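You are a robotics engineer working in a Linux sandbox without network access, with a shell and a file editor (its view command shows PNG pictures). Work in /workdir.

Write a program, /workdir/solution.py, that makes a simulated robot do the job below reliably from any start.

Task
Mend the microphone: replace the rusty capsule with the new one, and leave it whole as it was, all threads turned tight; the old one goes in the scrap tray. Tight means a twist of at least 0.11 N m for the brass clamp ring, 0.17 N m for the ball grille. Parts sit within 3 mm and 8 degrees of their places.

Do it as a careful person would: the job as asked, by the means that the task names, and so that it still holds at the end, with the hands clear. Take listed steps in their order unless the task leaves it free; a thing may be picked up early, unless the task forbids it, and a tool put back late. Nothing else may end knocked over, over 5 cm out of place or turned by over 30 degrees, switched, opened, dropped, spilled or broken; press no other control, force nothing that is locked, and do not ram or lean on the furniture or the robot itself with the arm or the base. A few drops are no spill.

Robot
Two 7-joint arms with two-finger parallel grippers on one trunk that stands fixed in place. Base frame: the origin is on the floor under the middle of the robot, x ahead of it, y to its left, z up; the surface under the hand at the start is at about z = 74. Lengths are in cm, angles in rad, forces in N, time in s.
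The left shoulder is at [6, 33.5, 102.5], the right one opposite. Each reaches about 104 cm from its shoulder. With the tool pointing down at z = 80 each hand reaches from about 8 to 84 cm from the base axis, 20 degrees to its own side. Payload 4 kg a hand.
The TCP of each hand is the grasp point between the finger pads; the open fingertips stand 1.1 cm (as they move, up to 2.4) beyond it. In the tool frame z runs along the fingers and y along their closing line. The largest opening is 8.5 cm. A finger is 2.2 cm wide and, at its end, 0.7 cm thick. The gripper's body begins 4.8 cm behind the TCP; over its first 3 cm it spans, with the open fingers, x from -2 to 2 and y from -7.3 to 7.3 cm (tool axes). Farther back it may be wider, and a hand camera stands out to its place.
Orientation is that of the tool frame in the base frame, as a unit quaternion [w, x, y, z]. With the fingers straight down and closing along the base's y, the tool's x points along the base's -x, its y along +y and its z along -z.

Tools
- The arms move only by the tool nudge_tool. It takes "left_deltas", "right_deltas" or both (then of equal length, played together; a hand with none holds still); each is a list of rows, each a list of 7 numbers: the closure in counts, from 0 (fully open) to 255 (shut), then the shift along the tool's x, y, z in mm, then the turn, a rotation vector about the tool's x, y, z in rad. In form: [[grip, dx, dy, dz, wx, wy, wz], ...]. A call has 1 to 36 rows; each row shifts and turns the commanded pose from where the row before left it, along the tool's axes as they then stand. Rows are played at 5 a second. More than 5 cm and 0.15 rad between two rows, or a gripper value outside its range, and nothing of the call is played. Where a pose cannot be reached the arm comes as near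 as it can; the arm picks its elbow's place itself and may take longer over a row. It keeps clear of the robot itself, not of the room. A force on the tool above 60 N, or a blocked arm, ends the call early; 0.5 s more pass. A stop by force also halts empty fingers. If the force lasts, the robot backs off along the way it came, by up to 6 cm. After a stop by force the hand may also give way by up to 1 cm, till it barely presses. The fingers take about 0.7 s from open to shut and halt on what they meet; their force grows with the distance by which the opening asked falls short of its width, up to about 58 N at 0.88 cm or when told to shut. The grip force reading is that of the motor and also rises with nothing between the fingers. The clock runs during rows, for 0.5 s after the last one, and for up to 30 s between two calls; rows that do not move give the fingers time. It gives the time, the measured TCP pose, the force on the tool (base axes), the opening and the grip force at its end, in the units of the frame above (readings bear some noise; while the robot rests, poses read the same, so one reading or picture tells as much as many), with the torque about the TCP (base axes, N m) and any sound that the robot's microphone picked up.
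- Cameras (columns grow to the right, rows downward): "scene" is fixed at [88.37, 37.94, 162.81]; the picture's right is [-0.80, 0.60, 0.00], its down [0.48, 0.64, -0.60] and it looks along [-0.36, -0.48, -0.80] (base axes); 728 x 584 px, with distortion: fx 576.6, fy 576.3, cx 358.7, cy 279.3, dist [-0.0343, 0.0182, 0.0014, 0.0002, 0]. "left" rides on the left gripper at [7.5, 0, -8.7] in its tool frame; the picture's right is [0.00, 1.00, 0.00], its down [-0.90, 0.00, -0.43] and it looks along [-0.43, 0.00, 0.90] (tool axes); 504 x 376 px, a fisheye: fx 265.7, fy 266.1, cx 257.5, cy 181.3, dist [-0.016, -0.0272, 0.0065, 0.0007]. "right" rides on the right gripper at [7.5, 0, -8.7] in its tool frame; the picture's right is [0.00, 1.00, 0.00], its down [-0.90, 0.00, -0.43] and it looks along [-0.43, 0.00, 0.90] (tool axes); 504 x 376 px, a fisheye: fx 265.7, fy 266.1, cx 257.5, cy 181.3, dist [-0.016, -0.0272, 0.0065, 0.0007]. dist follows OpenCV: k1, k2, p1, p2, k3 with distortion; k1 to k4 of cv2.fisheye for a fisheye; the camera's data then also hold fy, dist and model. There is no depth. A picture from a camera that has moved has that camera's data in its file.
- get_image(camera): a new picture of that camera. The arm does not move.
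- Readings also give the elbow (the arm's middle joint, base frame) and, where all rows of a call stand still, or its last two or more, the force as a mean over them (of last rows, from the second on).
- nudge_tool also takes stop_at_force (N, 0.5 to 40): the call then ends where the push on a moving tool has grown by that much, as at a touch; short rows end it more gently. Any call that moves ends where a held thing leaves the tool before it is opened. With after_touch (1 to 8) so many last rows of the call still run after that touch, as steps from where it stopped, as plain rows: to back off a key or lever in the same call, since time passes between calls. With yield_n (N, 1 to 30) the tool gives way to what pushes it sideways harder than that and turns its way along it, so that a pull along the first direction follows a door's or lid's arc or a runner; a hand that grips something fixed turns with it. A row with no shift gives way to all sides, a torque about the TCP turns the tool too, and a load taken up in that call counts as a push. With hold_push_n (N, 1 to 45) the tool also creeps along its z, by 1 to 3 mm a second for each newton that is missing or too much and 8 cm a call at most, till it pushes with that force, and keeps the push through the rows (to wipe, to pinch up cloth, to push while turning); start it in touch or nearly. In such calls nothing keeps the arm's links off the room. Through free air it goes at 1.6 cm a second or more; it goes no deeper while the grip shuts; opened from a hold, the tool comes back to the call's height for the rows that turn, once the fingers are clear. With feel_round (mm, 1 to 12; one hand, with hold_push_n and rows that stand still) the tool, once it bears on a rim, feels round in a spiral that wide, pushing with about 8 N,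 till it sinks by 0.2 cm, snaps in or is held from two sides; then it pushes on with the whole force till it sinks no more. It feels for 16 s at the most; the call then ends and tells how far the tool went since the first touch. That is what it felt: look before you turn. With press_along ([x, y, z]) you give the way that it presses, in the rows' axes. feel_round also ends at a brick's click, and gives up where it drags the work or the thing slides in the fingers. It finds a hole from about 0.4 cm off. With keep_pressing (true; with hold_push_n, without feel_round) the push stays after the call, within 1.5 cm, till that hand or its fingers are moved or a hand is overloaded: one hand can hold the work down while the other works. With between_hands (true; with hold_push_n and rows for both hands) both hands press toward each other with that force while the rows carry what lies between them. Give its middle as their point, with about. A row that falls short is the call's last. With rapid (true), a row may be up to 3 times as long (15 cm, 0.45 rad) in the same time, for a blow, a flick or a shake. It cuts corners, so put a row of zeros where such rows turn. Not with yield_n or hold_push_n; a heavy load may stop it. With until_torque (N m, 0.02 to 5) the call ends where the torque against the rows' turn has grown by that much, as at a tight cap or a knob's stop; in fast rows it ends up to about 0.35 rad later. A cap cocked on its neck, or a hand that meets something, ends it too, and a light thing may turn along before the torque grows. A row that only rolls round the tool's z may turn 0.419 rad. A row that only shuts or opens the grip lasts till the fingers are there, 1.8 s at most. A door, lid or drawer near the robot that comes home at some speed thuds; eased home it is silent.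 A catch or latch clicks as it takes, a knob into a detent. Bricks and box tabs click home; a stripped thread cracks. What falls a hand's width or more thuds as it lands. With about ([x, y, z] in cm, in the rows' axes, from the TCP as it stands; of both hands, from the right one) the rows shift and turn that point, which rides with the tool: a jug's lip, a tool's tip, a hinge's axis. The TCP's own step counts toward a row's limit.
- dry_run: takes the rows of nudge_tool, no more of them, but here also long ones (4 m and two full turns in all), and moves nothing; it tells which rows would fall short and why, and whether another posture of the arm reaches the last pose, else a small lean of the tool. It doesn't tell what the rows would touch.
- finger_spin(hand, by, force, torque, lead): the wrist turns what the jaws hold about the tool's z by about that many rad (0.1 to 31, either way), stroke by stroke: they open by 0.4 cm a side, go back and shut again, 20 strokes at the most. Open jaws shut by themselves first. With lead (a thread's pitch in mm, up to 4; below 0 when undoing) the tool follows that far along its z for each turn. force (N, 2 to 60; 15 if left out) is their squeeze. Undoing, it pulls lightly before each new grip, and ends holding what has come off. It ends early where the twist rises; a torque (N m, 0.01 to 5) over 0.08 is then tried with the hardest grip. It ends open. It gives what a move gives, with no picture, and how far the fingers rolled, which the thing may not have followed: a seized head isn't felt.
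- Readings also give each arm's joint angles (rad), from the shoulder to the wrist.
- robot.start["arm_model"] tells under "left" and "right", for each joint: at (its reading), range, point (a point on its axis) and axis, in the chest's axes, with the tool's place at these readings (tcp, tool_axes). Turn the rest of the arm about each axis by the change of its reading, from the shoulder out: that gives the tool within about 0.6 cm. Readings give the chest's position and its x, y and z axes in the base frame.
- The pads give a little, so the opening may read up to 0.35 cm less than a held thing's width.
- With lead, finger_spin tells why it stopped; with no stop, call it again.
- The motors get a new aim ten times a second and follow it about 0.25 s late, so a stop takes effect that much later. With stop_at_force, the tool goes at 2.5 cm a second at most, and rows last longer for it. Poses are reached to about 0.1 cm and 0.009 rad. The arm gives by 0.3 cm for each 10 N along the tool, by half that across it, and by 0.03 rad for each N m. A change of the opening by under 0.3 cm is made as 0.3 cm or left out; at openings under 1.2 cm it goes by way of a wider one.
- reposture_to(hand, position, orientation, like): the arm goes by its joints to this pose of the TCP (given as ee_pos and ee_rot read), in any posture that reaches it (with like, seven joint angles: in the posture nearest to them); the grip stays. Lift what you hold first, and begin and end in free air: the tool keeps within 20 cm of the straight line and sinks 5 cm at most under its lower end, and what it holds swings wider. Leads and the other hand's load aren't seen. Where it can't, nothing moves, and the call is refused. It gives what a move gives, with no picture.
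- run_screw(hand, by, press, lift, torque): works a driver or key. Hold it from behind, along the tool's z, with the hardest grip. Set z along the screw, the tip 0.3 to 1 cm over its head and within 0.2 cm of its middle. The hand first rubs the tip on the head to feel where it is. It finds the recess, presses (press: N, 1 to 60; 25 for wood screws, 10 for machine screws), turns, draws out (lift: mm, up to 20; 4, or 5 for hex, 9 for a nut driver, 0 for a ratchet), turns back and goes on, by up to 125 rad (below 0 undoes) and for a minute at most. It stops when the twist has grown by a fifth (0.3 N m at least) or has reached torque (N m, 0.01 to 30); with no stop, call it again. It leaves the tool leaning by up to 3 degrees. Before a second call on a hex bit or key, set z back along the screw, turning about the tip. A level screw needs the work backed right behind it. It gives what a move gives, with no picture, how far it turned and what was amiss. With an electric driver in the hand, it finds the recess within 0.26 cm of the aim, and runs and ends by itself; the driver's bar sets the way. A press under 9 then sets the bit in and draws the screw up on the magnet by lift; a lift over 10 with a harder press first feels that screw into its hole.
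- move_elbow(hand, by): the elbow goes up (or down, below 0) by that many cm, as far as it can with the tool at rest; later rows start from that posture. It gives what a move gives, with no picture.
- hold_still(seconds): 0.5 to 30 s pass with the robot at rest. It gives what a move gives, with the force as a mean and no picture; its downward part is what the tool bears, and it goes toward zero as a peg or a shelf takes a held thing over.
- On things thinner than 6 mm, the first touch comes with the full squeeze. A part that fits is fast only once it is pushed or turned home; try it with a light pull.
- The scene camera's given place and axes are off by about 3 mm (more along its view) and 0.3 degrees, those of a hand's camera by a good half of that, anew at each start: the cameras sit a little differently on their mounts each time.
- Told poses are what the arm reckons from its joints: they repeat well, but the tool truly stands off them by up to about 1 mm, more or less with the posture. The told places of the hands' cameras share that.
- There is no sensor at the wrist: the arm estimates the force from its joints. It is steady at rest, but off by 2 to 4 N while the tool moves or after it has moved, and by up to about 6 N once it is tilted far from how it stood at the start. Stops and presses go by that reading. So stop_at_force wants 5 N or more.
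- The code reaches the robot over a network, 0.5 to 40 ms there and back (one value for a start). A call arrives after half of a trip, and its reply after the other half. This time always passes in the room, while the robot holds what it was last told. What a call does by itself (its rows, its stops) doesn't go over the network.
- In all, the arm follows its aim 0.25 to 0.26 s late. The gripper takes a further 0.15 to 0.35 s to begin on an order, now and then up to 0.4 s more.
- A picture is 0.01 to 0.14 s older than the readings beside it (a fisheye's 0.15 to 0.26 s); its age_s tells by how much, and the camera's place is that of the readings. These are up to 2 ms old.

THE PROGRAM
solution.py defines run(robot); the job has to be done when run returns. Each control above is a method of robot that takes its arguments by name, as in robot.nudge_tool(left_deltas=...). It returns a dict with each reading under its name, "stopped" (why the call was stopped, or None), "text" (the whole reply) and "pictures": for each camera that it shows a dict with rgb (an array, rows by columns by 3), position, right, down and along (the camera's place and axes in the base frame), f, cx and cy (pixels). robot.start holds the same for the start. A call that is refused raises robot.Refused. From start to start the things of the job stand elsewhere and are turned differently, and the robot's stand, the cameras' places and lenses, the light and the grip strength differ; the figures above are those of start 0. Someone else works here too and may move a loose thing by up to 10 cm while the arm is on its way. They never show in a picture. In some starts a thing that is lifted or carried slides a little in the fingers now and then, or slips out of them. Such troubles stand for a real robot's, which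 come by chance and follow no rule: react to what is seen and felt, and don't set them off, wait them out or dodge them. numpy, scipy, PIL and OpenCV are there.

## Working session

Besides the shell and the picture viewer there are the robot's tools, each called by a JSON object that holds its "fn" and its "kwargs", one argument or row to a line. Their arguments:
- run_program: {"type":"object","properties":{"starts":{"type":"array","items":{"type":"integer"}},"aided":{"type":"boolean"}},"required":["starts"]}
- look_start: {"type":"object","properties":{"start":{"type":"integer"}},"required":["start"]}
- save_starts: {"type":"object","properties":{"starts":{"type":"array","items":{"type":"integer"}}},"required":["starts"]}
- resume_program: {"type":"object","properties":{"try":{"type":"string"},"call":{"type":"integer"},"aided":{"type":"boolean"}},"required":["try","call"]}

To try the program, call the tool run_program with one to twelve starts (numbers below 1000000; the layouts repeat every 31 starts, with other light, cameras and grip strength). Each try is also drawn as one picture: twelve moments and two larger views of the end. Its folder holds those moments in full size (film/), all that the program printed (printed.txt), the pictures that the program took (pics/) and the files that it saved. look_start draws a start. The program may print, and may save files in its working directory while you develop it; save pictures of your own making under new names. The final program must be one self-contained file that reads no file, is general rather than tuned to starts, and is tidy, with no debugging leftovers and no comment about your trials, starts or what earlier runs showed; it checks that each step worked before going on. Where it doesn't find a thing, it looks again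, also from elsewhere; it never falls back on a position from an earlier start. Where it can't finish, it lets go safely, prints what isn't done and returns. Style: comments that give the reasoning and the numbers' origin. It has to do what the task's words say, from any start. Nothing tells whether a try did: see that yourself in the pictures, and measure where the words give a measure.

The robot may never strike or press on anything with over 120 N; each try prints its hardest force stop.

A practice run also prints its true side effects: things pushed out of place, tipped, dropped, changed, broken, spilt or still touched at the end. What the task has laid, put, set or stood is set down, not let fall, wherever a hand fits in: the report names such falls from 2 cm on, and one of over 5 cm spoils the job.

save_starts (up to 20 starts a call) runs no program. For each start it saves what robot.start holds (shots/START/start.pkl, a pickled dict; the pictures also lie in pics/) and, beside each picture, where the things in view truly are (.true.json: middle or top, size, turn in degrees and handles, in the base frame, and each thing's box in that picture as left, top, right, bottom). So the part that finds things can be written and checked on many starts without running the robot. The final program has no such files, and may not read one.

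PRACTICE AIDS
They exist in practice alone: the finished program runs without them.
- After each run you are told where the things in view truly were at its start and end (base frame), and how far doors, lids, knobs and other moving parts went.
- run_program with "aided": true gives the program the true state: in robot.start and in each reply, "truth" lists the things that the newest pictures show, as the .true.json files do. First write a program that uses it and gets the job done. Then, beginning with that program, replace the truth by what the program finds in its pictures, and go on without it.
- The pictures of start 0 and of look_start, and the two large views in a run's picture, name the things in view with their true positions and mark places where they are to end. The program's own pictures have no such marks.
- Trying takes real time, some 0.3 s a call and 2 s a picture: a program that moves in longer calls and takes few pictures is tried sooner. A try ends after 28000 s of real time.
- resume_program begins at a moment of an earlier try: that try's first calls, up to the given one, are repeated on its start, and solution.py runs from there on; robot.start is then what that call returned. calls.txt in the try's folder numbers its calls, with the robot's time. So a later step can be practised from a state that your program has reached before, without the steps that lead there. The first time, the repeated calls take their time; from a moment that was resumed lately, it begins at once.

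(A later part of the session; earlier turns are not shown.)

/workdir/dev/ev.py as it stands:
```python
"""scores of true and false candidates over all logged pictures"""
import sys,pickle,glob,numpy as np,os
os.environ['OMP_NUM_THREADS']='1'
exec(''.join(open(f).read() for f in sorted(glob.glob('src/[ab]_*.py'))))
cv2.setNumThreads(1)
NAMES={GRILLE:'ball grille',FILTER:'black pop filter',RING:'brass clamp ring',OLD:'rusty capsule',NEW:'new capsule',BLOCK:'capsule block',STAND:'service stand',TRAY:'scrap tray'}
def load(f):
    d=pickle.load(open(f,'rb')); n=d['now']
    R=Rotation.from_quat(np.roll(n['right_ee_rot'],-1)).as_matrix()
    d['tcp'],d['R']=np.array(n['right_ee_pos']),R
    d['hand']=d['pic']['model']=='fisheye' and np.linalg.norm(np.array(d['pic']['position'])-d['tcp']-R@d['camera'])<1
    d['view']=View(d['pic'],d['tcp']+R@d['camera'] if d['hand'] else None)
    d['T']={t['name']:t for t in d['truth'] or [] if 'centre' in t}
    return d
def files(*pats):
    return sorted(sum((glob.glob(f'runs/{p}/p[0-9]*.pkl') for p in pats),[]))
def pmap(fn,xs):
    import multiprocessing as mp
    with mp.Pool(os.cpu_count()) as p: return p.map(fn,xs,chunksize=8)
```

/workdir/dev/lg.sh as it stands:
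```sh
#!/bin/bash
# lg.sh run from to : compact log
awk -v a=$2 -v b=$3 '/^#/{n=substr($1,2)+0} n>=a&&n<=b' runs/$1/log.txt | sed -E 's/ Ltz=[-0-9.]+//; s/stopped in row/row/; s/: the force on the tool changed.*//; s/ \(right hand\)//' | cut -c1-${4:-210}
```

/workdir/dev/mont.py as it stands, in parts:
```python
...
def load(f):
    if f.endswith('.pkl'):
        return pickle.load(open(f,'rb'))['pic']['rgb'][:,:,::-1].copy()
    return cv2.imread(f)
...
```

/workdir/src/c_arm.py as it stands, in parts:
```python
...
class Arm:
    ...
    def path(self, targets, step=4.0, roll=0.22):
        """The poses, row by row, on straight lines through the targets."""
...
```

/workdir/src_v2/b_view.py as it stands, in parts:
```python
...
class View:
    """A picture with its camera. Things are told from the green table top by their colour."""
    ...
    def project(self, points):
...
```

```bash
cd /workdir; dev/lg.sh 038_start233 47 160 300
```

```text
#47 t=113.3 (7) remove:filter/park/set_down:filter R p=[53.33,-18.0,77.18] j7=-0.19 f=[1.6,-0.7,0.3] tz=-0.05 w=4.85 ff=0.1 Lz=83.15 Lfz=-3.5 TRUTH F[53.3,-18.1,75.4]y91t0 O[59.1,-4.0,89.3]y90t0
#48 t=114.1 (3) remove:ring/take_off:ring/unscrew:ring/press_handle L p=[59.04,-3.95,83.15] j7=2.69 f=[-3.8,-2.0,2.2] tz=0.62 w=3.17 ff=41.1 TRUTH O[59.0,-4.0,89.3]y90t0
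#49 t=119.4 (26) remove:ring/take_off:ring/unscrew:ring/straddle:ring/travel R p=[59.07,-4.04,95.54] j7=-2.68 f=[2.0,-0.8,0.2] tz=-0.01 w=5.25 ff=0.1 Lz=83.15 Lfz=2.2
#50 t=122.2 (14) remove:ring/take_off:ring/unscrew:ring/straddle:ring R p=[59.04,-4.04,90.17] j7=-2.63 f=[3.4,1.6,-0.9] tz=0.03 w=5.25 ff=0.1 Lz=83.15 Lfz=2.2
#51 t=124.2 (10) remove:ring/take_off:ring/unscrew:ring/grip:ring R p=[59.03,-4.03,90.25] j7=-2.63 f=[1.4,3.2,-0.8] tz=-0.01 w=3.14 ff=32.3 Lz=83.15 Lfz=2.2
#52 t=124.9 (4) remove:ring/take_off:ring/unscrew:ring R p=[59.01,-4.12,90.36] j7=-2.63 f=[2.3,1.1,-10.5] tz=-0.14 w=3.14 ff=32.5 Lz=83.25 Lfz=4.0 TRUTH R[59.0,-4.1,88.4]y90t1 O[59.0,-4.2,89.4]y90t1 H[59.0,-4.1,82.1]y90t1
#53 t=130.9 (39) remove:ring/take_off:ring/unscrew:ring R p=[59.02,-4.06,90.38] j7=2.27 f=[2.6,0.6,-9.0] tz=-0.12 w=3.14 ff=32.5 Lz=83.17 Lfz=1.9 TRUTH R[59.0,-4.1,88.4]y45t0 O[59.0,-4.1,89.3]y90t0 H[59.0,-4.1,82.0]y90t0
#54 t=137.2 (27) remove:ring/take_off:ring/unscrew:ring R p=[59.04,-4.08,90.2] j7=-2.31 f=[2.7,-2.2,-0.5] tz=-0.12 w=4.36 ff=0.0 Lz=83.17 Lfz=0.9 TRUTH R[59.1,-4.1,88.4]y45t0 O[59.1,-4.1,89.3]y90t0 H[59.1,-4.0,82.0]y90t0
#55 t=138.3 (5) remove:ring/take_off:ring/unscrew:ring/grip:ring R p=[59.03,-4.07,90.23] j7=-2.31 f=[1.0,-3.0,-0.6] tz=-0.08 w=3.17 ff=32.7 Lz=83.17 Lfz=0.8
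#56 t=144.1 (34) remove:ring/take_off:ring/unscrew:ring R p=[59.05,-4.03,90.4] j7=2.31 f=[0.9,0.5,-9.6] tz=-0.17 w=3.17 ff=32.5 Lz=83.21 Lfz=2.1 TRUTH R[59.1,-4.1,88.5]y-19t0 O[59.1,-4.1,89.4]y90t0 H[59.1,-4.1,82.0]y90t0
#57 t=150.2 (23) remove:ring/take_off:ring/unscrew:ring R p=[59.13,-4.02,90.28] j7=-2.31 f=[1.8,0.3,-0.1] tz=-0.04 w=4.36 ff=0.0 Lz=83.17 Lfz=1.5 TRUTH O[59.1,-4.1,89.3]y90t0
#58 t=152.1 (9) remove:ring/take_off:ring/unscrew:ring/grip:ring R p=[59.11,-4.02,90.3] j7=-2.30 f=[2.6,0.8,0.0] tz=-0.12 w=3.14 ff=33.1 Lz=83.17 Lfz=1.8
#59 t=157.8 (33) remove:ring/take_off:ring/unscrew:ring R p=[59.04,-4.03,90.92] j7=2.31 f=[3.2,-0.6,-0.9] tz=-0.09 w=3.14 ff=31.8 Lz=83.16 Lfz=1.8 TRUTH R[59.0,-4.1,89.1]y-85t0
#60 t=160.0 (13) remove:ring/take_off:ring R p=[59.02,-4.0,94.74] j7=2.33 f=[2.5,1.0,-2.9] tz=-0.04 w=3.14 ff=32.5 Lz=83.16 Lfz=1.8 TRUTH R[59.0,-4.1,92.9]y-85t0 H[59.1,-4.0,82.0]y90t0
#61 t=161.8 (9) remove:ring/park/travel R p=[58.75,-6.13,96.97] j7=2.03 f=[1.1,0.5,2.6] tz=-0.05 w=2.28 ff=0.1 Lz=83.16 Lfz=-3.8 STOP row 5: the held thing left the tool; the commanded pose is now the measured one {heard: thud} TRUTH F[51.7,-23.4,75.4]y63t0 R[54.4,-18.3,74.7]y78t180
PRINT Trouble: the right arm row 5: the held thing left the tool; the commanded pose is now the measured one.
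#62 PIC scene  
#63 PIC right  
#64 PIC left  
#65 t=164.9 (6) recover:ring R p=[58.75,-6.12,97.0] j7=2.03 f=[1.2,0.5,2.5] tz=-0.06 w=2.28 ff=0.0 Lz=83.16 Lfz=-4.3
#66 t=166.3 (4) recover:ring R p=[58.75,-6.12,97.0] j7=2.03 f=[1.1,0.6,2.5] tz=-0.05 w=4.29 ff=0.1 Lz=83.16 Lfz=-4.3
#67 t=167.0 (3) recover:ring/press_handle L p=[59.07,-4.0,83.16] j7=2.69 f=[-2.4,-3.1,-4.3] tz=0.63 w=3.17 ff=41.8
#68 t=167.7 (2) recover:ring/travel R p=[58.82,-6.2,95.57] j7=2.02 f=[2.5,0.0,-0.2] tz=0.02 w=4.29 ff=0.1 Lz=83.16 Lfz=-4.3
#69 t=172.3 (15) scrap/take_off:capsule/unplug:capsule/straddle:capsule/travel R p=[59.13,-3.96,95.53] j7=-0.46 f=[2.4,1.0,-0.9] tz=-0.06 w=3.96 ff=0.0 Lz=83.16 Lfz=-4.3
#70 t=174.6 (12) scrap/take_off:capsule/unplug:capsule/straddle:capsule R p=[59.08,-4.0,91.33] j7=-0.46 f=[3.1,0.8,-0.4] tz=-0.02 w=3.96 ff=0.1 Lz=83.16 Lfz=-4.3
#71 t=176.0 (6) scrap/take_off:capsule/unplug:capsule/pull:capsule/grip:capsule R p=[59.1,-3.98,91.41] j7=-0.46 f=[2.9,0.9,-1.1] tz=0.0 w=1.95 ff=41.2 Lz=83.16 Lfz=-4.3 TRUTH O[59.1,-4.0,89.3]y90t0
#72 t=176.9 (5) scrap/take_off:capsule/unplug:capsule/pull:capsule R p=[59.09,-3.97,91.41] j7=-0.46 f=[4.0,1.3,-5.3] tz=0.0 w=1.95 ff=41.6 L p=[59.06,-4.0,83.16] j7=2.69 f=[-3.3,-2.6,-0.7] tz=0.64 w=3.17 ff=41.6
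#73 t=177.8 (5) scrap/take_off:capsule/unplug:capsule/pull:capsule R p=[59.07,-3.98,91.41] j7=-0.46 f=[4.1,1.4,-11.3] tz=0.0 w=1.95 ff=41.5 L p=[59.06,-4.01,83.16] j7=2.69 f=[-4.5,-1.6,3.5] tz=0.64 w=3.17 ff=41.6 TRUTH O[59.0,-4.1,89.3]y90t0
#74 t=179.5 (8) scrap/take_off:capsule/unplug:capsule/pull:capsule R p=[59.1,-4.04,91.99] j7=-0.46 f=[2.1,-0.1,0.5] tz=-0.03 w=1.95 ff=41.7 L p=[59.07,-4.01,83.15] j7=2.69 f=[-4.7,-0.9,6.7] tz=0.54 w=3.17 ff=41.3 {heard: pop} TRUTH O[59.1,-4.1,89.9]y91t1
#75 t=180.3 (3) scrap/take_off:capsule/unplug:capsule/pull:capsule/press_handle L p=[59.06,-4.02,83.15] j7=2.69 f=[-1.7,-3.2,-3.5] tz=0.56 w=3.17 ff=41.7 TRUTH O[59.1,-4.0,89.9]y91t1 H[59.1,-4.1,82.0]y90t0
#76 t=181.4 (4) scrap/take_off:capsule R p=[59.09,-3.97,93.33] j7=-0.46 f=[2.9,1.4,-0.1] tz=-0.07 w=1.95 ff=41.4 Lz=83.15 Lfz=-4.0 TRUTH O[59.1,-4.0,91.2]y91t1
#77 t=182.2 (3) scrap/release/press_handle L p=[59.07,-4.01,83.15] j7=2.69 f=[-1.8,-3.3,-4.0] tz=0.53 w=3.17 ff=42.3 TRUTH O[59.1,-4.1,91.2]y91t1
#78 t=183.7 (4) scrap/release L p=[59.06,-4.01,83.15] j7=2.69 f=[-1.8,-3.1,-4.0] tz=0.54 w=8.51 ff=0.0 TRUTH H[59.1,-4.0,82.0]y90t0
#79 t=189.1 (16) scrap/release L p=[45.11,41.94,115.0] j7=1.78 f=[-1.0,-1.2,0.4] tz=0.02 w=8.51 ff=0.1
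#80 t=192.0 (11) scrap/find_tray/search/travel R p=[47.76,11.72,98.33] j7=-0.79 f=[1.8,-1.0,-2.4] tz=-0.06 w=1.95 ff=42.4 Lz=115.01 Lfz=0.2 TRUTH O[47.8,11.7,96.2]y91t1
#81 PIC right scrap/find_tray/search O[47.7,11.7,96.2]y91t1
     find scrap tray [52.71 11.76 74.  ] q=0.95
#82 t=193.8 (7) scrap/find_tray/travel R p=[49.78,11.72,87.95] j7=-0.76 f=[3.2,-1.0,-1.4] tz=-0.09 w=1.95 ff=41.8 Lz=115.01 Lfz=0.8 TRUTH O[49.8,11.6,85.8]y91t1
#83 PIC right scrap/find_tray O[49.7,11.6,85.8]y91t1
     find scrap tray [52.52 11.84 74.  ] q=0.95
#84 t=196.1 (8) scrap/set_down:capsule R p=[52.48,11.85,81.04] j7=-0.73 f=[4.2,-0.6,-1.7] tz=-0.06 w=1.95 ff=41.7 Lz=115.01 Lfz=0.7 TRUTH O[52.5,11.8,78.9]y91t1
#85 t=198.7 (7) scrap/set_down:capsule R p=[52.52,11.87,78.31] j7=-0.73 f=[2.1,0.0,0.8] tz=-0.06 w=1.95 ff=41.8 Lz=115.02 Lfz=0.7 STOP row 10
#86 t=199.8 (3) scrap/set_down:capsule R p=[52.51,11.86,78.3] j7=-0.73 f=[2.1,0.1,0.3] tz=-0.04 w=3.6 ff=0.0 Lz=115.02 Lfz=0.6 TRUTH O[52.5,11.8,76.2]y91t0
#87 t=202.5 (6) scrap/in_tray/search/travel R p=[47.62,11.72,95.5] j7=-0.79 f=[1.7,0.3,-0.1] tz=-0.04 w=8.51 ff=0.0 Lz=115.02 Lfz=0.3
#88 PIC right scrap/in_tray/search 
     find scrap tray [52.72 11.8  74.  ] q=0.95
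#89 t=208.2 (13) mount:capsule/steady/calibrate/travel R p=[59.05,-3.98,94.61] j7=2.39 f=[2.7,0.0,-0.2] tz=0.15 w=8.51 ff=0.0 Lz=115.02 Lfz=0.6
#90 PIC right mount:capsule/steady/calibrate 
     find stand [58.98 -4.02 74.  ] q=0.78
     fit calibrate [58.98 -4.02 74.  ] -> [58.97 -4.02 74.06] q=0.81
#91 t=212.8 (12) mount:capsule/steady/calibrate/travel R p=[58.93,-4.04,94.53] j7=-0.48 f=[2.9,0.3,0.9] tz=-0.14 w=8.51 ff=0.1 Lz=115.02 Lfz=1.0
#92 PIC right mount:capsule/steady/calibrate 
     find stand [59.2  -3.98 74.  ] q=0.81
     fit calibrate [59.2  -3.98 74.  ] -> [59.2  -3.98 73.95] q=0.81
     fit see_head [58.97 -4.02 86.2 ] -> [59.11 -4.04 86.2 ] q=0.68
     fit see_head [59.2  -3.98 86.2 ] -> [59.12 -3.97 86.2 ] q=0.75
     calibrated axis [59.11 -4.  ] camera [ 7.62  0.01 -8.99]
#93 t=217.3 (13) mount:capsule/steady L p=[59.08,8.18,95.93] j7=2.47 f=[-2.0,-3.3,-4.2] tz=0.6 w=8.51 ff=0.0
#94 PIC right mount:capsule/steady 
     find stand [59.22 -4.01 74.  ] q=0.81
#95 t=219.1 (4) mount:capsule/steady L p=[59.12,1.07,84.81] j7=2.63 f=[-2.3,-3.8,-3.6] tz=0.55 w=8.51 ff=0.1
#96 PIC right mount:capsule/steady 
     find stand [59.2 -4.  74. ] q=0.81
#97 t=221.9 (5) mount:capsule/steady L p=[59.05,-3.92,83.26] j7=2.67 f=[-2.2,-3.3,-4.3] tz=0.54 w=3.8 ff=0.2
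#98 t=223.0 (3) mount:capsule/steady L p=[59.05,-3.91,83.27] j7=2.67 f=[-2.1,-3.1,-4.2] tz=0.54 w=3.17 ff=41.8
#99 PIC right mount:capsule/steady 
     fit see_head [59.11 -4.   86.2 ] -> [59.13 -4.01 86.2 ] q=0.71
#100 t=225.6 (9) mount:capsule/fetch:capsule/search/travel R p=[59.66,-24.89,95.55] j7=-0.12 f=[2.4,1.5,0.1] tz=-0.04 w=8.51 ff=0.1 Lz=83.27 Lfz=-4.5
#101 PIC right mount:capsule/fetch:capsule/search 
     find wooden block [ 60.13 -24.71  74.  ] q=0.92
     find pop filter [ 51.93 -23.48  74.  ] q=1.00
     find ball grille [ 67.05 -17.11  74.  ] q=0.42
     find clamp ring [ 54.55 -18.33  74.  ] q=0.89
#102 t=227.9 (8) mount:capsule/fetch:capsule/travel R p=[60.21,-24.76,82.75] j7=-0.12 f=[1.7,0.5,-0.8] tz=-0.06 w=8.51 ff=0.0 Lz=83.27 Lfz=-4.5
#103 PIC right mount:capsule/fetch:capsule 
     fit fetch [ 60.13 -24.71  74.9 ] -> [ 60.05 -24.59  74.9 ] q=0.51
#104 t=230.6 (12) mount:capsule/fetch:capsule R p=[60.08,-24.59,78.76] j7=-0.11 f=[2.9,0.9,-0.6] tz=-0.01 w=3.93 ff=0.0 Lz=83.27 Lfz=-4.5
#105 t=231.9 (8) mount:capsule/fetch:capsule/grip:capsule R p=[60.09,-24.6,78.76] j7=-0.11 f=[2.9,0.8,-0.6] tz=-0.01 w=1.91 ff=41.4 Lz=83.27 Lfz=-4.6 TRUTH N[60.0,-24.7,76.7]y110t0
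#106 t=232.9 (5) mount:capsule/fetch:capsule R p=[60.04,-24.57,81.76] j7=-0.12 f=[2.8,0.0,-0.5] tz=0.02 w=1.91 ff=41.5 Lz=83.27 Lfz=-4.7 TRUTH N[60.0,-24.6,79.7]y110t0 B[59.9,-24.6,74.9]y111t0
#107 t=235.8 (11) mount:capsule/plug_in/lower_on:capsule/travel R p=[59.1,-4.06,98.32] j7=-0.48 f=[3.4,-0.1,-1.4] tz=0.03 w=1.91 ff=41.3 Lz=83.27 Lfz=-3.6 TRUTH N[59.1,-4.1,96.3]y109t0
#108 PIC right mount:capsule/plug_in/lower_on:capsule/sag:capsule N[59.0,-4.0,96.3]y109t0
     fit sag [59.12 -4.06 94.47] -> [59.01 -4.07 94.47] q=0.46
#109 t=237.5 (7) mount:capsule/plug_in/lower_on:capsule R p=[59.05,-3.98,92.9] j7=-0.48 f=[1.3,-0.2,-1.1] tz=0.01 w=1.91 ff=41.7 Lz=83.27 Lfz=-3.6 TRUTH N[59.0,-4.0,90.8]y109t0
#110 t=239.7 (10) mount:capsule/plug_in/lower_on:capsule/sinks R p=[59.16,-3.98,91.51] j7=-0.48 f=[3.4,-0.1,0.4] tz=0.02 w=1.91 ff=41.7 Lz=83.27 Lfz=-3.3 STOP row 8
#111 t=240.7 (5) mount:capsule/plug_in/push_home R p=[59.18,-3.96,91.51] j7=-0.48 f=[2.8,-0.3,4.1] tz=0.01 w=1.91 ff=42.3 Lz=83.27 Lfz=-3.3
#112 t=241.6 (6) mount:capsule/plug_in/push_home R p=[59.19,-3.94,91.5] j7=-0.48 f=[2.2,-1.0,8.3] tz=0.07 w=1.91 ff=41.9 Lz=83.27 Lfz=-3.8 TRUTH N[59.1,-4.0,89.4]y108t0
#113 t=242.5 (5) mount:capsule/plug_in/push_home R p=[59.16,-3.96,91.5] j7=-0.48 f=[2.4,-0.9,11.7] tz=0.04 w=1.91 ff=41.4 Lz=83.27 Lfz=-3.8 TRUTH N[59.1,-4.0,89.4]y109t0
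#114 t=243.5 (5) mount:capsule/plug_in/push_home R p=[59.18,-3.94,91.49] j7=-0.48 f=[1.3,-1.5,15.6] tz=0.04 w=1.91 ff=41.9 Lz=83.27 Lfz=-3.8
#115 t=244.4 (6) mount:capsule/plug_in/push_home R p=[59.18,-3.94,91.49] j7=-0.48 f=[-0.2,-2.3,19.9] tz=0.03 w=1.91 ff=42.1 Lz=83.27 Lfz=-3.8 TRUTH N[59.1,-4.0,89.4]y108t0
#116 t=245.4 (4) mount:capsule/plug_in/push_home R p=[59.22,-3.92,91.41] j7=-0.48 f=[-1.4,-2.9,23.4] tz=0.03 w=1.91 ff=42.0 Lz=83.27 Lfz=-3.9 TRUTH N[59.1,-4.0,89.4]y107t1
#117 t=246.3 (4) mount:capsule/plug_in/push_home R p=[59.19,-3.91,91.2] j7=-0.48 f=[-3.5,-3.3,23.9] tz=0.07 w=1.88 ff=41.8 Lz=83.26 Lfz=-3.8 {heard: snap} TRUTH N[59.1,-4.0,89.3]y107t0
#118 t=248.0 (7) mount:capsule/plug_in/push_home R p=[59.13,-3.99,91.52] j7=-0.47 f=[3.0,0.7,-0.6] tz=0.07 w=3.96 ff=0.2 Lz=83.25 Lfz=-4.0 TRUTH N[59.0,-4.0,89.3]y107t0 H[59.0,-4.0,82.0]y90t0
#119 t=250.5 (10) mount:ring/fetch:ring/search/travel R p=[54.57,-18.33,95.4] j7=-0.27 f=[2.2,0.3,-1.4] tz=-0.14 w=8.51 ff=0.1 Lz=83.25 Lfz=-4.1
#120 PIC right mount:ring/fetch:ring/search 
     find clamp ring [ 54.59 -18.38  74.  ] q=0.66
     find pop filter [ 51.81 -23.51  74.  ] q=1.00
     find ball grille [ 66.86 -17.08  74.  ] q=0.36
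#121 t=253.8 (10) mount:ring/fetch:ring/travel R p=[54.55,-18.43,80.54] j7=0.17 f=[3.0,1.0,-0.8] tz=-0.15 w=8.51 ff=0.1 Lz=83.25 Lfz=-4.5 TRUTH N[59.1,-4.0,89.3]y107t0 H[59.1,-4.0,82.0]y90t0
#122 PIC right mount:ring/fetch:ring 
     fit fetch [ 54.59 -18.38  74.  ] -> [ 54.45 -18.35  74.  ] q=0.69
#123 t=256.6 (10) mount:ring/fetch:ring R p=[54.48,-18.37,76.59] j7=0.17 f=[0.9,-0.2,-2.5] tz=-0.03 w=5.21 ff=0.1 Lz=83.25 Lfz=-4.5
#124 t=258.4 (10) mount:ring/fetch:ring/grip:ring R p=[54.45,-18.39,76.56] j7=0.17 f=[1.3,0.8,-2.0] tz=-0.01 w=3.17 ff=33.0 Lz=83.25 Lfz=-4.4 TRUTH R[54.4,-18.4,74.7]y78t180
#125 t=259.4 (5) mount:ring/fetch:ring R p=[54.42,-18.35,79.59] j7=0.17 f=[2.3,-0.2,-1.6] tz=-0.13 w=3.17 ff=32.6 Lz=83.25 Lfz=-4.5 TRUTH N[59.0,-4.0,89.3]y107t0 R[54.4,-18.4,77.7]y78t180 H[59.0,-4.0,82.0]y90t0
#126 t=260.6 (6) mount:ring/screw_on:ring/lower_on:ring/travel R p=[54.4,-18.43,91.14] j7=0.18 f=[2.0,-2.2,-2.2] tz=-0.12 w=2.41 ff=0.0 Lz=83.25 Lfz=-4.7 STOP row 4: the held thing left the tool; the commanded pose is now the measured one TRUTH N[59.1,-4.0,89.3]y107t0 R[53.9,-17.3,74.7]y80t180 H[59.
PRINT Trouble: the right arm row 4: the held thing left the tool; the commanded pose is now the measured one.
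#127 PIC scene  
#128 PIC right  
#129 PIC left  
#130 t=263.7 (5) recover:ring R p=[54.41,-18.43,91.15] j7=0.18 f=[1.9,-2.3,-1.9] tz=-0.12 w=2.41 ff=0.1 Lz=83.25 Lfz=-4.7
#131 t=264.9 (3) recover:ring R p=[54.41,-18.43,91.15] j7=0.18 f=[2.0,-2.3,-1.9] tz=-0.14 w=4.39 ff=0.0 Lz=83.25 Lfz=-4.8
#132 t=265.6 (2) recover:ring/press_handle L p=[59.05,-3.89,83.25] j7=2.67 f=[-2.7,-2.9,-4.8] tz=0.8 w=3.17 ff=41.7
#133 t=266.9 (4) recover:ring/travel R p=[54.43,-18.4,95.56] j7=0.19 f=[1.5,0.3,-0.4] tz=0.03 w=4.39 ff=0.0 Lz=83.25 Lfz=-4.7
#134 t=268.6 (6) mount:ring/fetch:ring/search/travel R p=[54.43,-18.41,95.42] j7=-0.27 f=[3.9,2.5,-1.8] tz=-0.08 w=8.51 ff=0.1 Lz=83.25 Lfz=-4.8
#135 PIC right mount:ring/fetch:ring/search 
     find clamp ring [ 54.19 -17.38  74.  ] q=0.72
     find pop filter [ 51.84 -23.49  74.  ] q=1.00
     find ball grille [ 66.86 -17.07  74.  ] q=0.34
#136 t=271.3 (10) mount:ring/fetch:ring/travel R p=[54.16,-17.41,80.58] j7=0.14 f=[3.3,0.3,1.0] tz=-0.03 w=8.51 ff=0.0 Lz=83.25 Lfz=-3.7
#137 PIC right mount:ring/fetch:ring 
     fit fetch [ 54.19 -17.38  74.  ] -> [ 54.01 -17.37  74.  ] q=0.67
#138 t=274.0 (8) mount:ring/fetch:ring R p=[54.06,-17.35,76.62] j7=0.14 f=[1.5,-1.0,0.1] tz=0.0 w=5.25 ff=0.1 Lz=83.25 Lfz=-3.9
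#139 t=275.8 (7) mount:ring/fetch:ring R p=[54.04,-17.37,76.61] j7=0.14 f=[1.3,-1.0,-0.1] tz=0.01 w=3.14 ff=20.6 Lz=83.25 Lfz=-3.9 TRUTH R[54.0,-17.4,74.7]y80t180
#140 t=278.6 (12) mount:ring/fetch:ring R p=[53.98,-17.39,76.6] j7=-1.05 f=[2.7,-1.0,-0.5] tz=-0.08 w=4.36 ff=0.1 Lz=83.25 Lfz=-3.8
#141 t=279.7 (6) mount:ring/fetch:ring/grip:ring R p=[53.98,-17.39,76.6] j7=-1.05 f=[2.7,-1.0,-0.5] tz=-0.09 w=3.14 ff=32.2 Lz=83.25 Lfz=-3.9
#142 t=280.7 (5) mount:ring/fetch:ring R p=[54.06,-17.34,79.68] j7=-1.07 f=[1.2,1.4,-2.2] tz=-0.03 w=3.14 ff=32.6 Lz=83.25 Lfz=-3.7 TRUTH R[54.0,-17.4,77.8]y80t180
#143 t=288.4 (31) mount:ring/screw_on:ring/lower_on:ring/travel R p=[59.09,-3.99,97.05] j7=2.43 f=[2.2,0.2,-1.7] tz=-0.1 w=3.14 ff=32.5 Lz=83.25 Lfz=-4.3 TRUTH R[59.0,-4.0,95.1]y-40t180
#144 PIC right mount:ring/screw_on:ring/lower_on:ring/sag:ring R[59.0,-4.0,95.2]y-40t180
     fit sag [59.1  -4.   94.45] -> [59.18 -4.   94.45] q=0.47
#145 t=289.7 (6) mount:ring/screw_on:ring/lower_on:ring R p=[59.16,-4.04,94.44] j7=2.41 f=[1.0,1.7,-2.7] tz=-0.15 w=3.14 ff=33.1 Lz=83.25 Lfz=-4.2 TRUTH R[59.1,-4.1,92.5]y-40t180
#146 t=292.8 (17) mount:ring/screw_on:ring/lower_on:ring/sinks R p=[59.14,-3.95,91.32] j7=2.40 f=[1.7,0.8,0.5] tz=-0.07 w=3.14 ff=32.6 Lz=83.25 Lfz=-4.8 STOP row 13
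#147 t=309.9 (131) mount:ring/screw_on:ring/lower_on:ring R p=[59.06,-4.19,91.26] j7=2.37 f=[5.4,1.2,6.3] tz=-0.07 w=3.14 ff=24.6 Lz=83.25 Lfz=-4.3 {the right tool went since the first touch: [-0.08, -0.26, -0.06]} TRUTH N[59.0,-4.2,89.3]y112t1 R[59.0,-4.2,89.4]y-37t179 H[59.1,-4.1,82.0]y91t1 S[59.1
#148 t=311.2 (10) mount:ring/screw_on:ring/lower_on:ring/sinks R p=[59.03,-4.15,91.26] j7=2.37 f=[2.1,-0.4,-1.3] tz=-0.13 w=3.14 ff=25.1 Lz=83.25 Lfz=-4.0 STOP row 3
PRINT Trouble: the clamp ring doesn't go down.
#149 PIC scene  
#150 PIC right  
#151 PIC left  
#152 t=314.3 (17) recover:ring R p=[59.03,-4.15,91.26] j7=2.37 f=[2.2,-0.3,-1.4] tz=-0.12 w=3.14 ff=24.7 Lz=83.25 Lfz=-4.0
#153 t=320.0 (43) recover:ring/park/travel R p=[56.14,-22.0,97.07] j7=-0.14 f=[1.5,1.5,-1.6] tz=-0.12 w=3.14 ff=24.8 Lz=83.25 Lfz=-3.6 TRUTH N[59.0,-4.1,89.3]y112t1 R[56.2,-22.0,95.2]y145t180 H[59.1,-4.1,82.0]y91t1
#154 PIC right recover:ring/park N[59.0,-4.1,89.3]y112t0 R[56.2,-22.0,95.2]y146t180 H[59.1,-4.1,82.0]y91t0
#155 t=321.8 (11) recover:ring/park R p=[67.29,-32.55,97.11] j7=0.05 f=[-0.3,0.0,-1.7] tz=-0.12 w=3.14 ff=24.8 Lz=83.25 Lfz=-4.2 TRUTH N[59.0,-4.1,89.3]y112t1 R[67.3,-32.6,95.3]y145t180 H[59.1,-4.1,82.0]y91t1
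#156 t=323.5 (13) recover:ring/park/set_down:ring R p=[67.33,-32.54,79.39] j7=0.08 f=[0.8,-0.8,-0.8] tz=-0.03 w=3.07 ff=24.0 Lz=83.25 Lfz=-3.1 TRUTH N[59.0,-4.1,89.3]y112t0 R[67.3,-32.6,77.5]y147t180 H[59.1,-4.1,82.0]y91t0
#157 t=326.2 (19) recover:ring/park/set_down:ring R p=[67.29,-32.53,76.56] j7=0.09 f=[3.0,0.9,0.2] tz=-0.05 w=3.07 ff=24.1 Lz=83.25 Lfz=-3.3 STOP row 11
#158 t=327.5 (8) recover:ring/park/set_down:ring R p=[67.29,-32.53,76.56] j7=0.09 f=[3.3,1.0,-0.4] tz=-0.05 w=4.79 ff=0.0 Lz=83.25 Lfz=-3.4
#159 t=330.0 (12) mount:ring/fetch:ring/search/travel R p=[67.37,-32.55,95.5] j7=0.07 f=[0.6,1.5,-2.8] tz=0.03 w=8.48 ff=0.1 Lz=83.25 Lfz=-3.8
#160 PIC right mount:ring/fetch:ring/search 
     find clamp ring [ 67.6  -32.59  74.  ] q=0.78
     find pop filter [ 51.95 -23.37  74.  ] q=1.00
     find ball grille [ 66.97 -17.    74.  ] q=0.64
```

View /workdir/runs/038_start233/film.png

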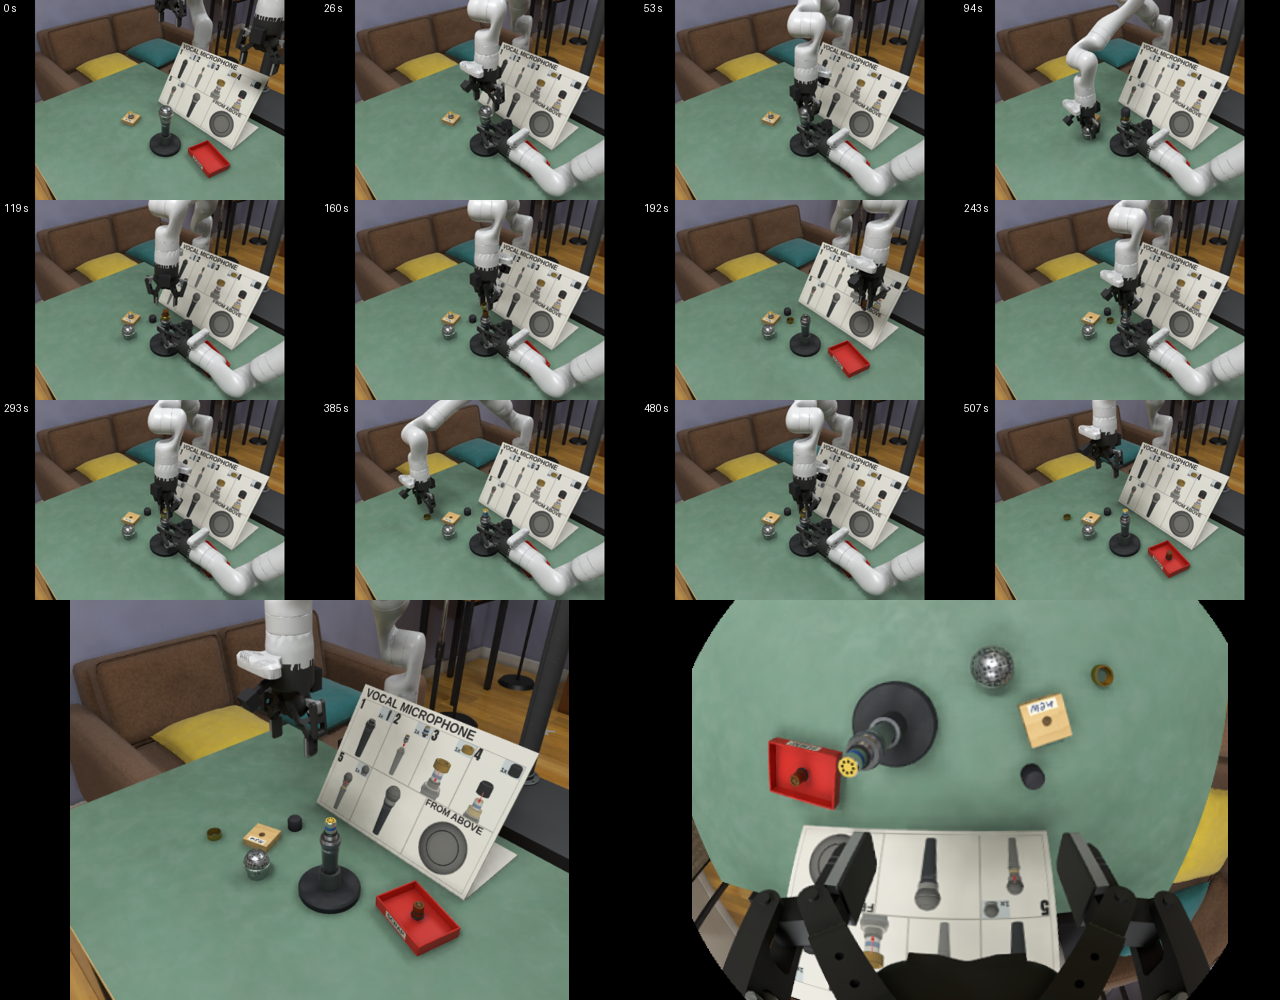

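```bash
cd /workdir; ls runs | sed 's/_start.*//' | sort | uniq -c | tr '\n' ' '; echo; grep -l "left the tool" runs/*/log.txt | wc -l; grep -H "held thing left the tool" runs/*/log.txt | grep -v PRINT | sed -E 's/ R p=.*STOP/ STOP/; s/stopped in row//; s/the held thing left the tool; the commanded pose is now the measured one//' | cut -c1-260
```

```text
      1 003       1 004       1 005       1 006       1 007       1 008       1 009       1 010       1 011       1 012       1 013       1 014       1 015       1 016       1 017       1 018       1 019       8 020       1 021       4 022       4 023       1 024       8 025       8 026       8 027      12 028      12 029      12 030      12 031       4 032       1 033      12 034       1 035       1 036       1 037      12 038 
33
runs/023_start2/log.txt:#152 t=324.2 (8) mount:filter/fetch:filter/grip:filter STOP  1 (right hand):  TRUTH F[58.4,-27.9,75.4]y88t0
runs/023_start2/log.txt:#163 t=335.4 (8) mount:filter/fetch:filter/grip:filter STOP  1 (right hand):  TRUTH F[58.4,-27.8,75.4]y88t0
runs/023_start2/log.txt:#174 t=346.2 (9) mount:filter/fetch:filter/grip:filter STOP  1 (right hand):  TRUTH F[58.4,-27.7,75.4]y88t0
runs/023_start2/log.txt:#185 t=357.1 (9) mount:filter/fetch:filter/grip:filter STOP  1 (right hand): 
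runs/023_start43/log.txt:#162 t=313.2 (12) mount:filter/fetch:filter/grip:filter STOP  1 (right hand):  TRUTH F[54.2,-18.9,75.4]y84t0 N[59.1,6.1,89.3]y102t1 R[59.1,6.1,88.3]y-149t1 H[59.0,6.0,82.0]y90t1
runs/023_start43/log.txt:#184 t=334.0 (7) mount:filter/fetch:filter/grip:filter STOP  1 (right hand):  TRUTH F[54.2,-19.0,75.4]y87t0
runs/023_start43/log.txt:#195 t=345.3 (8) mount:filter/fetch:filter/grip:filter STOP  1 (right hand):  TRUTH F[54.2,-18.9,75.4]y87t0 N[59.1,6.1,89.3]y102t1 R[59.1,6.1,88.3]y-149t1 H[59.0,6.0,82.0]y90t1
runs/024_start43/log.txt:#162 t=313.5 (11) mount:filter/fetch:filter/grip:filter STOP  1 (right hand):  TRUTH F[54.1,-18.8,75.4]y84t0
runs/025_start101/log.txt:#176 t=359.4 (12) mount:filter/fetch:filter/grip:filter STOP  1 (right hand): 
runs/025_start103/log.txt:#164 t=334.1 (9) mount:filter/fetch:filter/grip:filter STOP  1 (right hand):  TRUTH F[62.2,-29.8,75.5]y93t0
runs/025_start106/log.txt:#157 t=329.2 (12) mount:filter/fetch:filter/grip:filter STOP  1 (right hand):  TRUTH F[70.6,-38.2,75.4]y89t0
runs/027_start120/log.txt:#60 t=163.9 (11) remove:ring/take_off:ring STOP  5 (right hand): 
runs/027_start137/log.txt:#155 t=335.8 (8) mount:filter/fetch:filter STOP  1 (right hand):  TRUTH F[70.3,-38.5,75.4]y109t0
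runs/028_start141/log.txt:#134 t=272.4 (5) mount:ring/fetch:ring STOP  2 (right hand):  TRUTH R[53.2,-31.9,74.7]y118t0
runs/028_start142/log.txt:#162 t=330.7 (11) mount:filter/fetch:filter STOP  1 (right hand):  TRUTH F[65.8,-17.5,75.4]y91t0
runs/028_start145/log.txt:#178 t=355.5 (14) mount:filter/fetch:filter STOP  1 (right hand):  TRUTH F[58.3,-26.7,75.4]y93t0
runs/028_start148/log.txt:#31 t=75.7 (14) remove:grille/take_off:grille STOP  11 (right hand):  TRUTH G[69.2,-9.0,89.9]y-71t0
runs/028_start153/log.txt:#176 t=346.0 (6) mount:filter/lower_on:filter/travel STOP  3 (right hand):  TRUTH F[66.6,-26.3,75.4]y95t0
runs/031_start218/log.txt:#152 t=331.5 (10) mount:filter/fetch:filter STOP  1 (right hand):  TRUTH F[67.8,-25.8,75.4]y90t0
runs/031_start219/log.txt:#59 t=155.0 (17) remove:ring/take_off:ring STOP  10 (right hand):  TRUTH R[64.1,0.9,90.3]y-62t15
runs/031_start221/log.txt:#182 t=355.5 (15) mount:filter/lower_on:filter STOP  8 (right hand):  TRUTH F[59.1,-4.0,92.5]y90t1
runs/031_start221/log.txt:#201 t=376.3 (13) mount:filter/fetch:filter/grip:filter STOP  1 (right hand):  TRUTH F[58.9,-15.6,75.5]y5t0 B[64.7,-20.5,74.9]y92t0
runs/034_start207/log.txt:#173 t=376.7 (8) mount:filter/lower_on:filter/sinks STOP  8 (right hand):  TRUTH F[64.1,5.9,92.3]y90t4 N[64.1,6.0,89.3]y71t0 H[64.1,6.0,82.0]y91t0
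runs/034_start214/log.txt:#180 t=366.2 (11) mount:filter/fetch:filter/grip:filter STOP  1 (right hand):  TRUTH F[62.1,-34.5,75.4]y85t0
runs/034_start221/log.txt:#176 t=355.9 (8) mount:filter/fetch:filter STOP  1 (right hand): 
runs/034_start231/log.txt:#57 t=149.4 (10) remove:ring/take_off:ring STOP  5 (right hand):  TRUTH R[59.0,6.0,88.5]y-50t0
runs/034_start232/log.txt:#169 t=353.5 (11) mount:filter/fetch:filter STOP  1 (right hand):  TRUTH F[61.7,-36.7,75.4]y99t0
runs/034_start235/log.txt:#197 t=367.5 (5) mount:filter/fetch:filter STOP  2 (right hand):  TRUTH F[65.5,-17.4,75.4]y90t0
runs/034_start236/log.txt:#165 t=341.7 (8) mount:filter/fetch:filter STOP  1 (right hand): 
runs/034_start237/log.txt:#180 t=361.5 (14) mount:filter/lower_on:filter/sinks STOP  10 (right hand):  TRUTH F[69.0,-13.8,91.7]y90t3
runs/034_start241/log.txt:#61 t=153.6 (9) remove:ring/take_off:ring STOP  5 (right hand):  TRUTH R[69.1,-9.0,88.5]y-60t0 O[69.1,-9.0,89.3]y91t0
runs/038_start220/log.txt:#169 t=352.0 (11) mount:filter/fetch:filter STOP  1 (right hand):  TRUTH F[53.2,-33.6,75.4]y64t0
runs/038_start231/log.txt:#168 t=368.5 (11) mount:filter/fetch:filter/grip:filter STOP  1 (right hand): 
runs/038_start233/log.txt:#61 t=161.8 (9) remove:ring/park/travel STOP  5 (right hand):  {heard: thud} TRUTH F[51.7,-23.4,75.4]y63t0 R[54.4,-18.3,74.7]y78t180
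runs/038_start233/log.txt:#126 t=260.6 (6) mount:ring/screw_on:ring/lower_on:ring/travel STOP  4 (right hand):  TRUTH N[59.1,-4.0,89.3]y107t0 R[53.9,-17.3,74.7]y80t180 H[59.1,-4.0,82.0]y90t0
runs/038_start238/log.txt:#163 t=341.5 (13) mount:filter/fetch:filter/grip:filter STOP  1 (right hand): 
runs/038_start240/log.txt:#181 t=364.8 (10) mount:filter/fetch:filter/grip:filter STOP  1 (right hand):  TRUTH F[64.2,-36.7,75.4]y90t0 N[63.9,-14.0,89.3]y109t0
runs/038_start242/log.txt:#164 t=333.6 (12) mount:filter/fetch:filter/grip:filter STOP  1 (right hand): 
runs/038_start243/log.txt:#127 t=261.7 (2) mount:ring/screw_on:ring/lower_on:ring/travel STOP  1 (right hand):  TRUTH R[59.3,-33.2,74.7]y119t0
runs/038_start245/log.txt:#187 t=374.4 (14) mount:filter/lower_on:filter/sinks STOP  8 (right hand):  TRUTH F[64.0,-4.0,91.9]y124t0
```

```bash
cd /workdir; cat dev/mont.py; cat dev/sag.py; cat dev/fake.py; ls dev; python3 - <<'E'
import pickle,glob,numpy as np,cv2,sys
sys.path.insert(0,'.')
exec(''.join(open(f).read() for f in sorted(glob.glob('src/[a-z]_*.py'))))
tiles=[]
def tile(f,place):
    d=pickle.load(open(f,'rb')); v=View(d['pic']); c=v.project(np.array(place)+[0,0,0.7]).astype(int)
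    im=d['pic']['rgb']; s=45
    im=cv2.copyMakeBorder(im,s,s,s,s,cv2.BORDER_CONSTANT)[c[1]:c[1]+2*s,c[0]:c[0]+2*s]
    return cv2.resize(im,(315,315),interpolation=cv2.INTER_CUBIC)
import re
for run in ['038_start233','038_start243','038_start240','038_start235','038_start244','038_start220']:
    L=open(f'runs/{run}/log.txt').read().split('\n')
    k=0
    for i,l in enumerate(L):
        if re.match(r'#\d+ PIC right mount:ring/fetch:ring ',l) and k<(3 if '233' in run else 1):
            n=int(l.split()[0][1:]); p=[float(x) for x in re.findall(r'-> \[(.*?)\]',L[i+1])[0].split()]
            tiles.append(tile(f'runs/{run}/p{n:03d}.pkl',p)); k+=1
cv2.imwrite('v/ringflip.png',np.vstack([np.hstack(tiles[:4]),np.hstack(tiles[4:8])])[...,::-1])
E
```

```text
import sys,pickle,cv2,numpy as np,glob,os
def load(f):
    if f.endswith('.pkl'):
        return pickle.load(open(f,'rb'))['pic']['rgb'][:,:,::-1].copy()
    return cv2.imread(f)
def mont(fs,out='v/a.png',cols=2,scale=2,crop=None):
    ims=[]
    for f in fs:
        im=load(f)
        if crop: im=im[crop[1]:crop[3],crop[0]:crop[2]]
        im=cv2.resize(im,None,fx=scale,fy=scale,interpolation=cv2.INTER_CUBIC if scale>1 else cv2.INTER_AREA)
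        cv2.putText(im,os.path.basename(f)[:-4],(5,15),0,.5,(0,255,255),1)
        ims.append(im)
    H=max(i.shape[0] for i in ims);W=max(i.shape[1] for i in ims)
    ims=[cv2.copyMakeBorder(i,0,H-i.shape[0],0,W-i.shape[1],0) for i in ims]
    while len(ims)%cols: ims.append(np.zeros_like(ims[0]))
    cv2.imwrite(out,np.vstack([np.hstack(ims[i:i+cols]) for i in range(0,len(ims),cols)]))
if __name__=='__main__':
    import argparse
    a=argparse.ArgumentParser();a.add_argument('fs',nargs='+');a.add_argument('-c',type=int,default=2);a.add_argument('-s',type=float,default=2);a.add_argument('-r');a.add_argument('-o',default='v/a.png')
    a=a.parse_args()
    mont(a.fs,a.o,a.c,a.s,list(map(int,a.r.split(','))) if a.r else None)
exec(open('dev/ev.py').read())
KEY={'filter':FILTER,'ring':RING,'grille':GRILLE,'capsule':NEW}
def one(f):
    import pickle
    d=pickle.load(open(f,'rb'))
    if 'lower_on' not in d['where'].split('/')[-1] and 'sag' not in d['where']: return
    d=load(f)
    if not d['hand']: return
    part=KEY[[w for w in d['where'].split('/') if w.startswith('lower_on')][0].split(':')[1]]
    if part is FILTER: return
    R=d['R']; z=R[:,2]; ax=np.cross(-UP,z); lean=ax/max(1e-9,length(ax))*np.arcsin(min(1,length(ax)))
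    foot=d['tcp']+part.hold*z
    a=d['view'].fit(part.shape,foot,reach=1.0); b=d['view'].fit(part.shape,foot,rot(lean),1.2)
    t=d['T'].get(NAMES[part]); tr=None
    if t: tr=((np.array(t['centre'])-d['tcp'])@R-[0,0,part.hold-part.height/2]).round(2),t['tilt']
    return f"{f[5:18]} {part.name:12s} lean {length(lean):.2f} old {((a.place-foot)@R)[:2].round(2)} q{a.quality:.2f} new {((b.place-foot)@R)[:2].round(2)} q{b.quality:.2f} true {tr}"
for r in sorted(filter(None,pmap(one,files(*sys.argv[1:]))),key=lambda r:r.split()[1:3]): print(r)
# kinematic stand-in: checks row limits and code paths only
import sys,pickle,glob,numpy as np
exec(''.join(open(f).read() for f in sorted(glob.glob('src/[a-z]_*.py'))))
time.sleep=lambda s:0
S=int(sys.argv[1]) if len(sys.argv)>1 else 0
def ctx():
    f,names,part=sys._getframe(1),[],None
    while f:
        names.append(f.f_code.co_name); part=part or f.f_locals.get('part') if isinstance(f.f_locals.get('part'),Thing) or part else None; f=f.f_back
    return names,part
class Fake:
    class Refused(Exception): pass
    def __init__(s):
        s.start=pickle.load(open(f'shots/{S}/start.pkl','rb')); s.now=dict(s.start); s.t=0; s.n=0; s.pics=0
        s.p={k:np.array(s.start[k+'_ee_pos']) for k in('left','right')}; s.R={k:DOWN.copy() for k in s.p}; s.j7=s.start['right_joint angles'][6]; s.turned=0; s.jaws={k:8.5 for k in s.p}
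    def get_image(s,camera): s.pics+=1; s.t+=.4; return {'pictures':s.start['pictures']}
    def reposture_to(s,hand,position,orientation,like):
        s.p[hand]=np.array(position,float); s.R[hand]=Rotation.from_quat(np.roll(orientation,-1)).as_matrix()
        if hand=='right': s.j7=like[6]
        s.now.update({hand+'_ee_pos':list(position),hand+'_ee_rot':list(orientation),'right_joint angles':[0]*6+[s.j7]}); return dict(s.now)
    def hold_still(s,seconds): return s.now
    def nudge_tool(s,**a):
        names,part=ctx(); stopped=None; s.n+=1; s.t+=.6; text=''; tz=0
        if 'scrap' in names: part=OLD
        if 'plug_in' in names: part=NEW
        for k in s.p:
            rows=a.get(k+'_deltas')
            if rows is None: continue
            assert 1<=len(rows)<=36
            for r in rows:
                d,w=np.array(r[1:4])/10,np.array(r[4:])
                assert 0<=r[0]<=255 and length(d)<=5 and (length(w)<=.15 or (length(d)<=.1 and length(w[:2])<.02 and length(w)<.419)),(names,r)
                s.p[k]=s.p[k]+s.R[k]@d; s.R[k]=s.R[k]@rot(w); s.t+=.2
                j=8.5*(1-r[0]/255)
                if abs(j-s.jaws[k])>.01 and length(d)+length(w)<1e-5: s.t+=.6
                s.jaws[k]=j
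                if k=='right':
                    s.j7-=w[2]; assert abs(s.j7)<3.06,(names,s.j7)
                    if 'stop_at_force' in a and ('set_down' in names or 'lower_on' in names):
                        floor=(part.seat+.1 if 'lower_on' in names else TRAY_FLOOR if 'scrap' in names else TABLE)+part.hold
                        if s.p[k][2]<floor: stopped='force'; break
                    if 'lower_on' in names: s.turned=0
                    elif 'screw_on' in names and s.jaws[k]<part.width: s.turned+=w[2]
            W=HANDLE_WIDTH if k=='left' else part.width if part else 0
            if k=='right' and 'screw_on' in names and s.turned>THREAD[part]+.5 and s.jaws[k]<W: tz=.35
            s.now.update({k+'_ee_pos':list(s.p[k]),k+'_ee_rot':list(np.roll(Rotation.from_matrix(s.R[k]).as_quat(),1)),k+'_opening':max(W,s.jaws[k]),k+'_finger_force':50*(s.jaws[k]<W),k+'_torque':[0,0,2*tz]})
        if len(a)>=2 and 'unplug' in names: text='heard: pop'
        if 'push_home' in names: text='heard: snap'
        s.now.update({'right_joint angles':[0]*6+[s.j7],'stopped':stopped,'text':text}); return dict(s.now)
_init=View.__init__; _cache={}
def init(self,pic,eye=None):
    if id(pic) not in _cache: _init(self,pic); _cache[id(pic)]=dict(self.__dict__)
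    self.__dict__.update(_cache[id(pic)]); self.eye=self.eye.copy()
View.__init__=init
_fit=View.fit
def fit(self,shape,place,turn=np.eye(3),*a,**k):
    return _fit(self,shape,place,turn,*a,**k) if sys._getframe(1).f_code.co_name=='find' else Fit(np.array(place,float),turn,.9)
View.fit=fit
_find=View.find; _fc={}
def find(self,t):
    if t in (STAND,BLOCK,TRAY):
        k=(id(self.picture),t)
        if k not in _fc: _fc[k]=_find(self,t)
        return _fc[k] or Fit(at(job.places.get(t,(60,0)),74),np.eye(3),.9)
    return Fit(at(job.places[t],74),np.eye(3),.9)
View.find=find; Job.in_tray=lambda *a: True; _cov=View.covers; _col=View.coloured; View.coloured=lambda s,*a: 1. if sys._getframe(1).f_code.co_name!='find' else _col(s,*a)
if len(sys.argv)>2: exec(open(sys.argv[2]).read())
r=Fake(); job=Job(r); job.run(); print('ok',r.n,'calls',r.pics,'pictures',round(r.t),'s')
bias.py
cam.py
circ.py
drops.py
e1.py
e2.py
e3.py
e4.py
e5.py
ev.py
fake.py
gaps.py
ins.py
lg.sh
lib.py
log.py
low.py
mont.py
ov.py
pull.py
pulltest.py
r43.py
sag.py
slant.py
slides.py
state.py
stick.py
stop.py
t1.py
t2.py
truth.py
turns.py
wind.py
```

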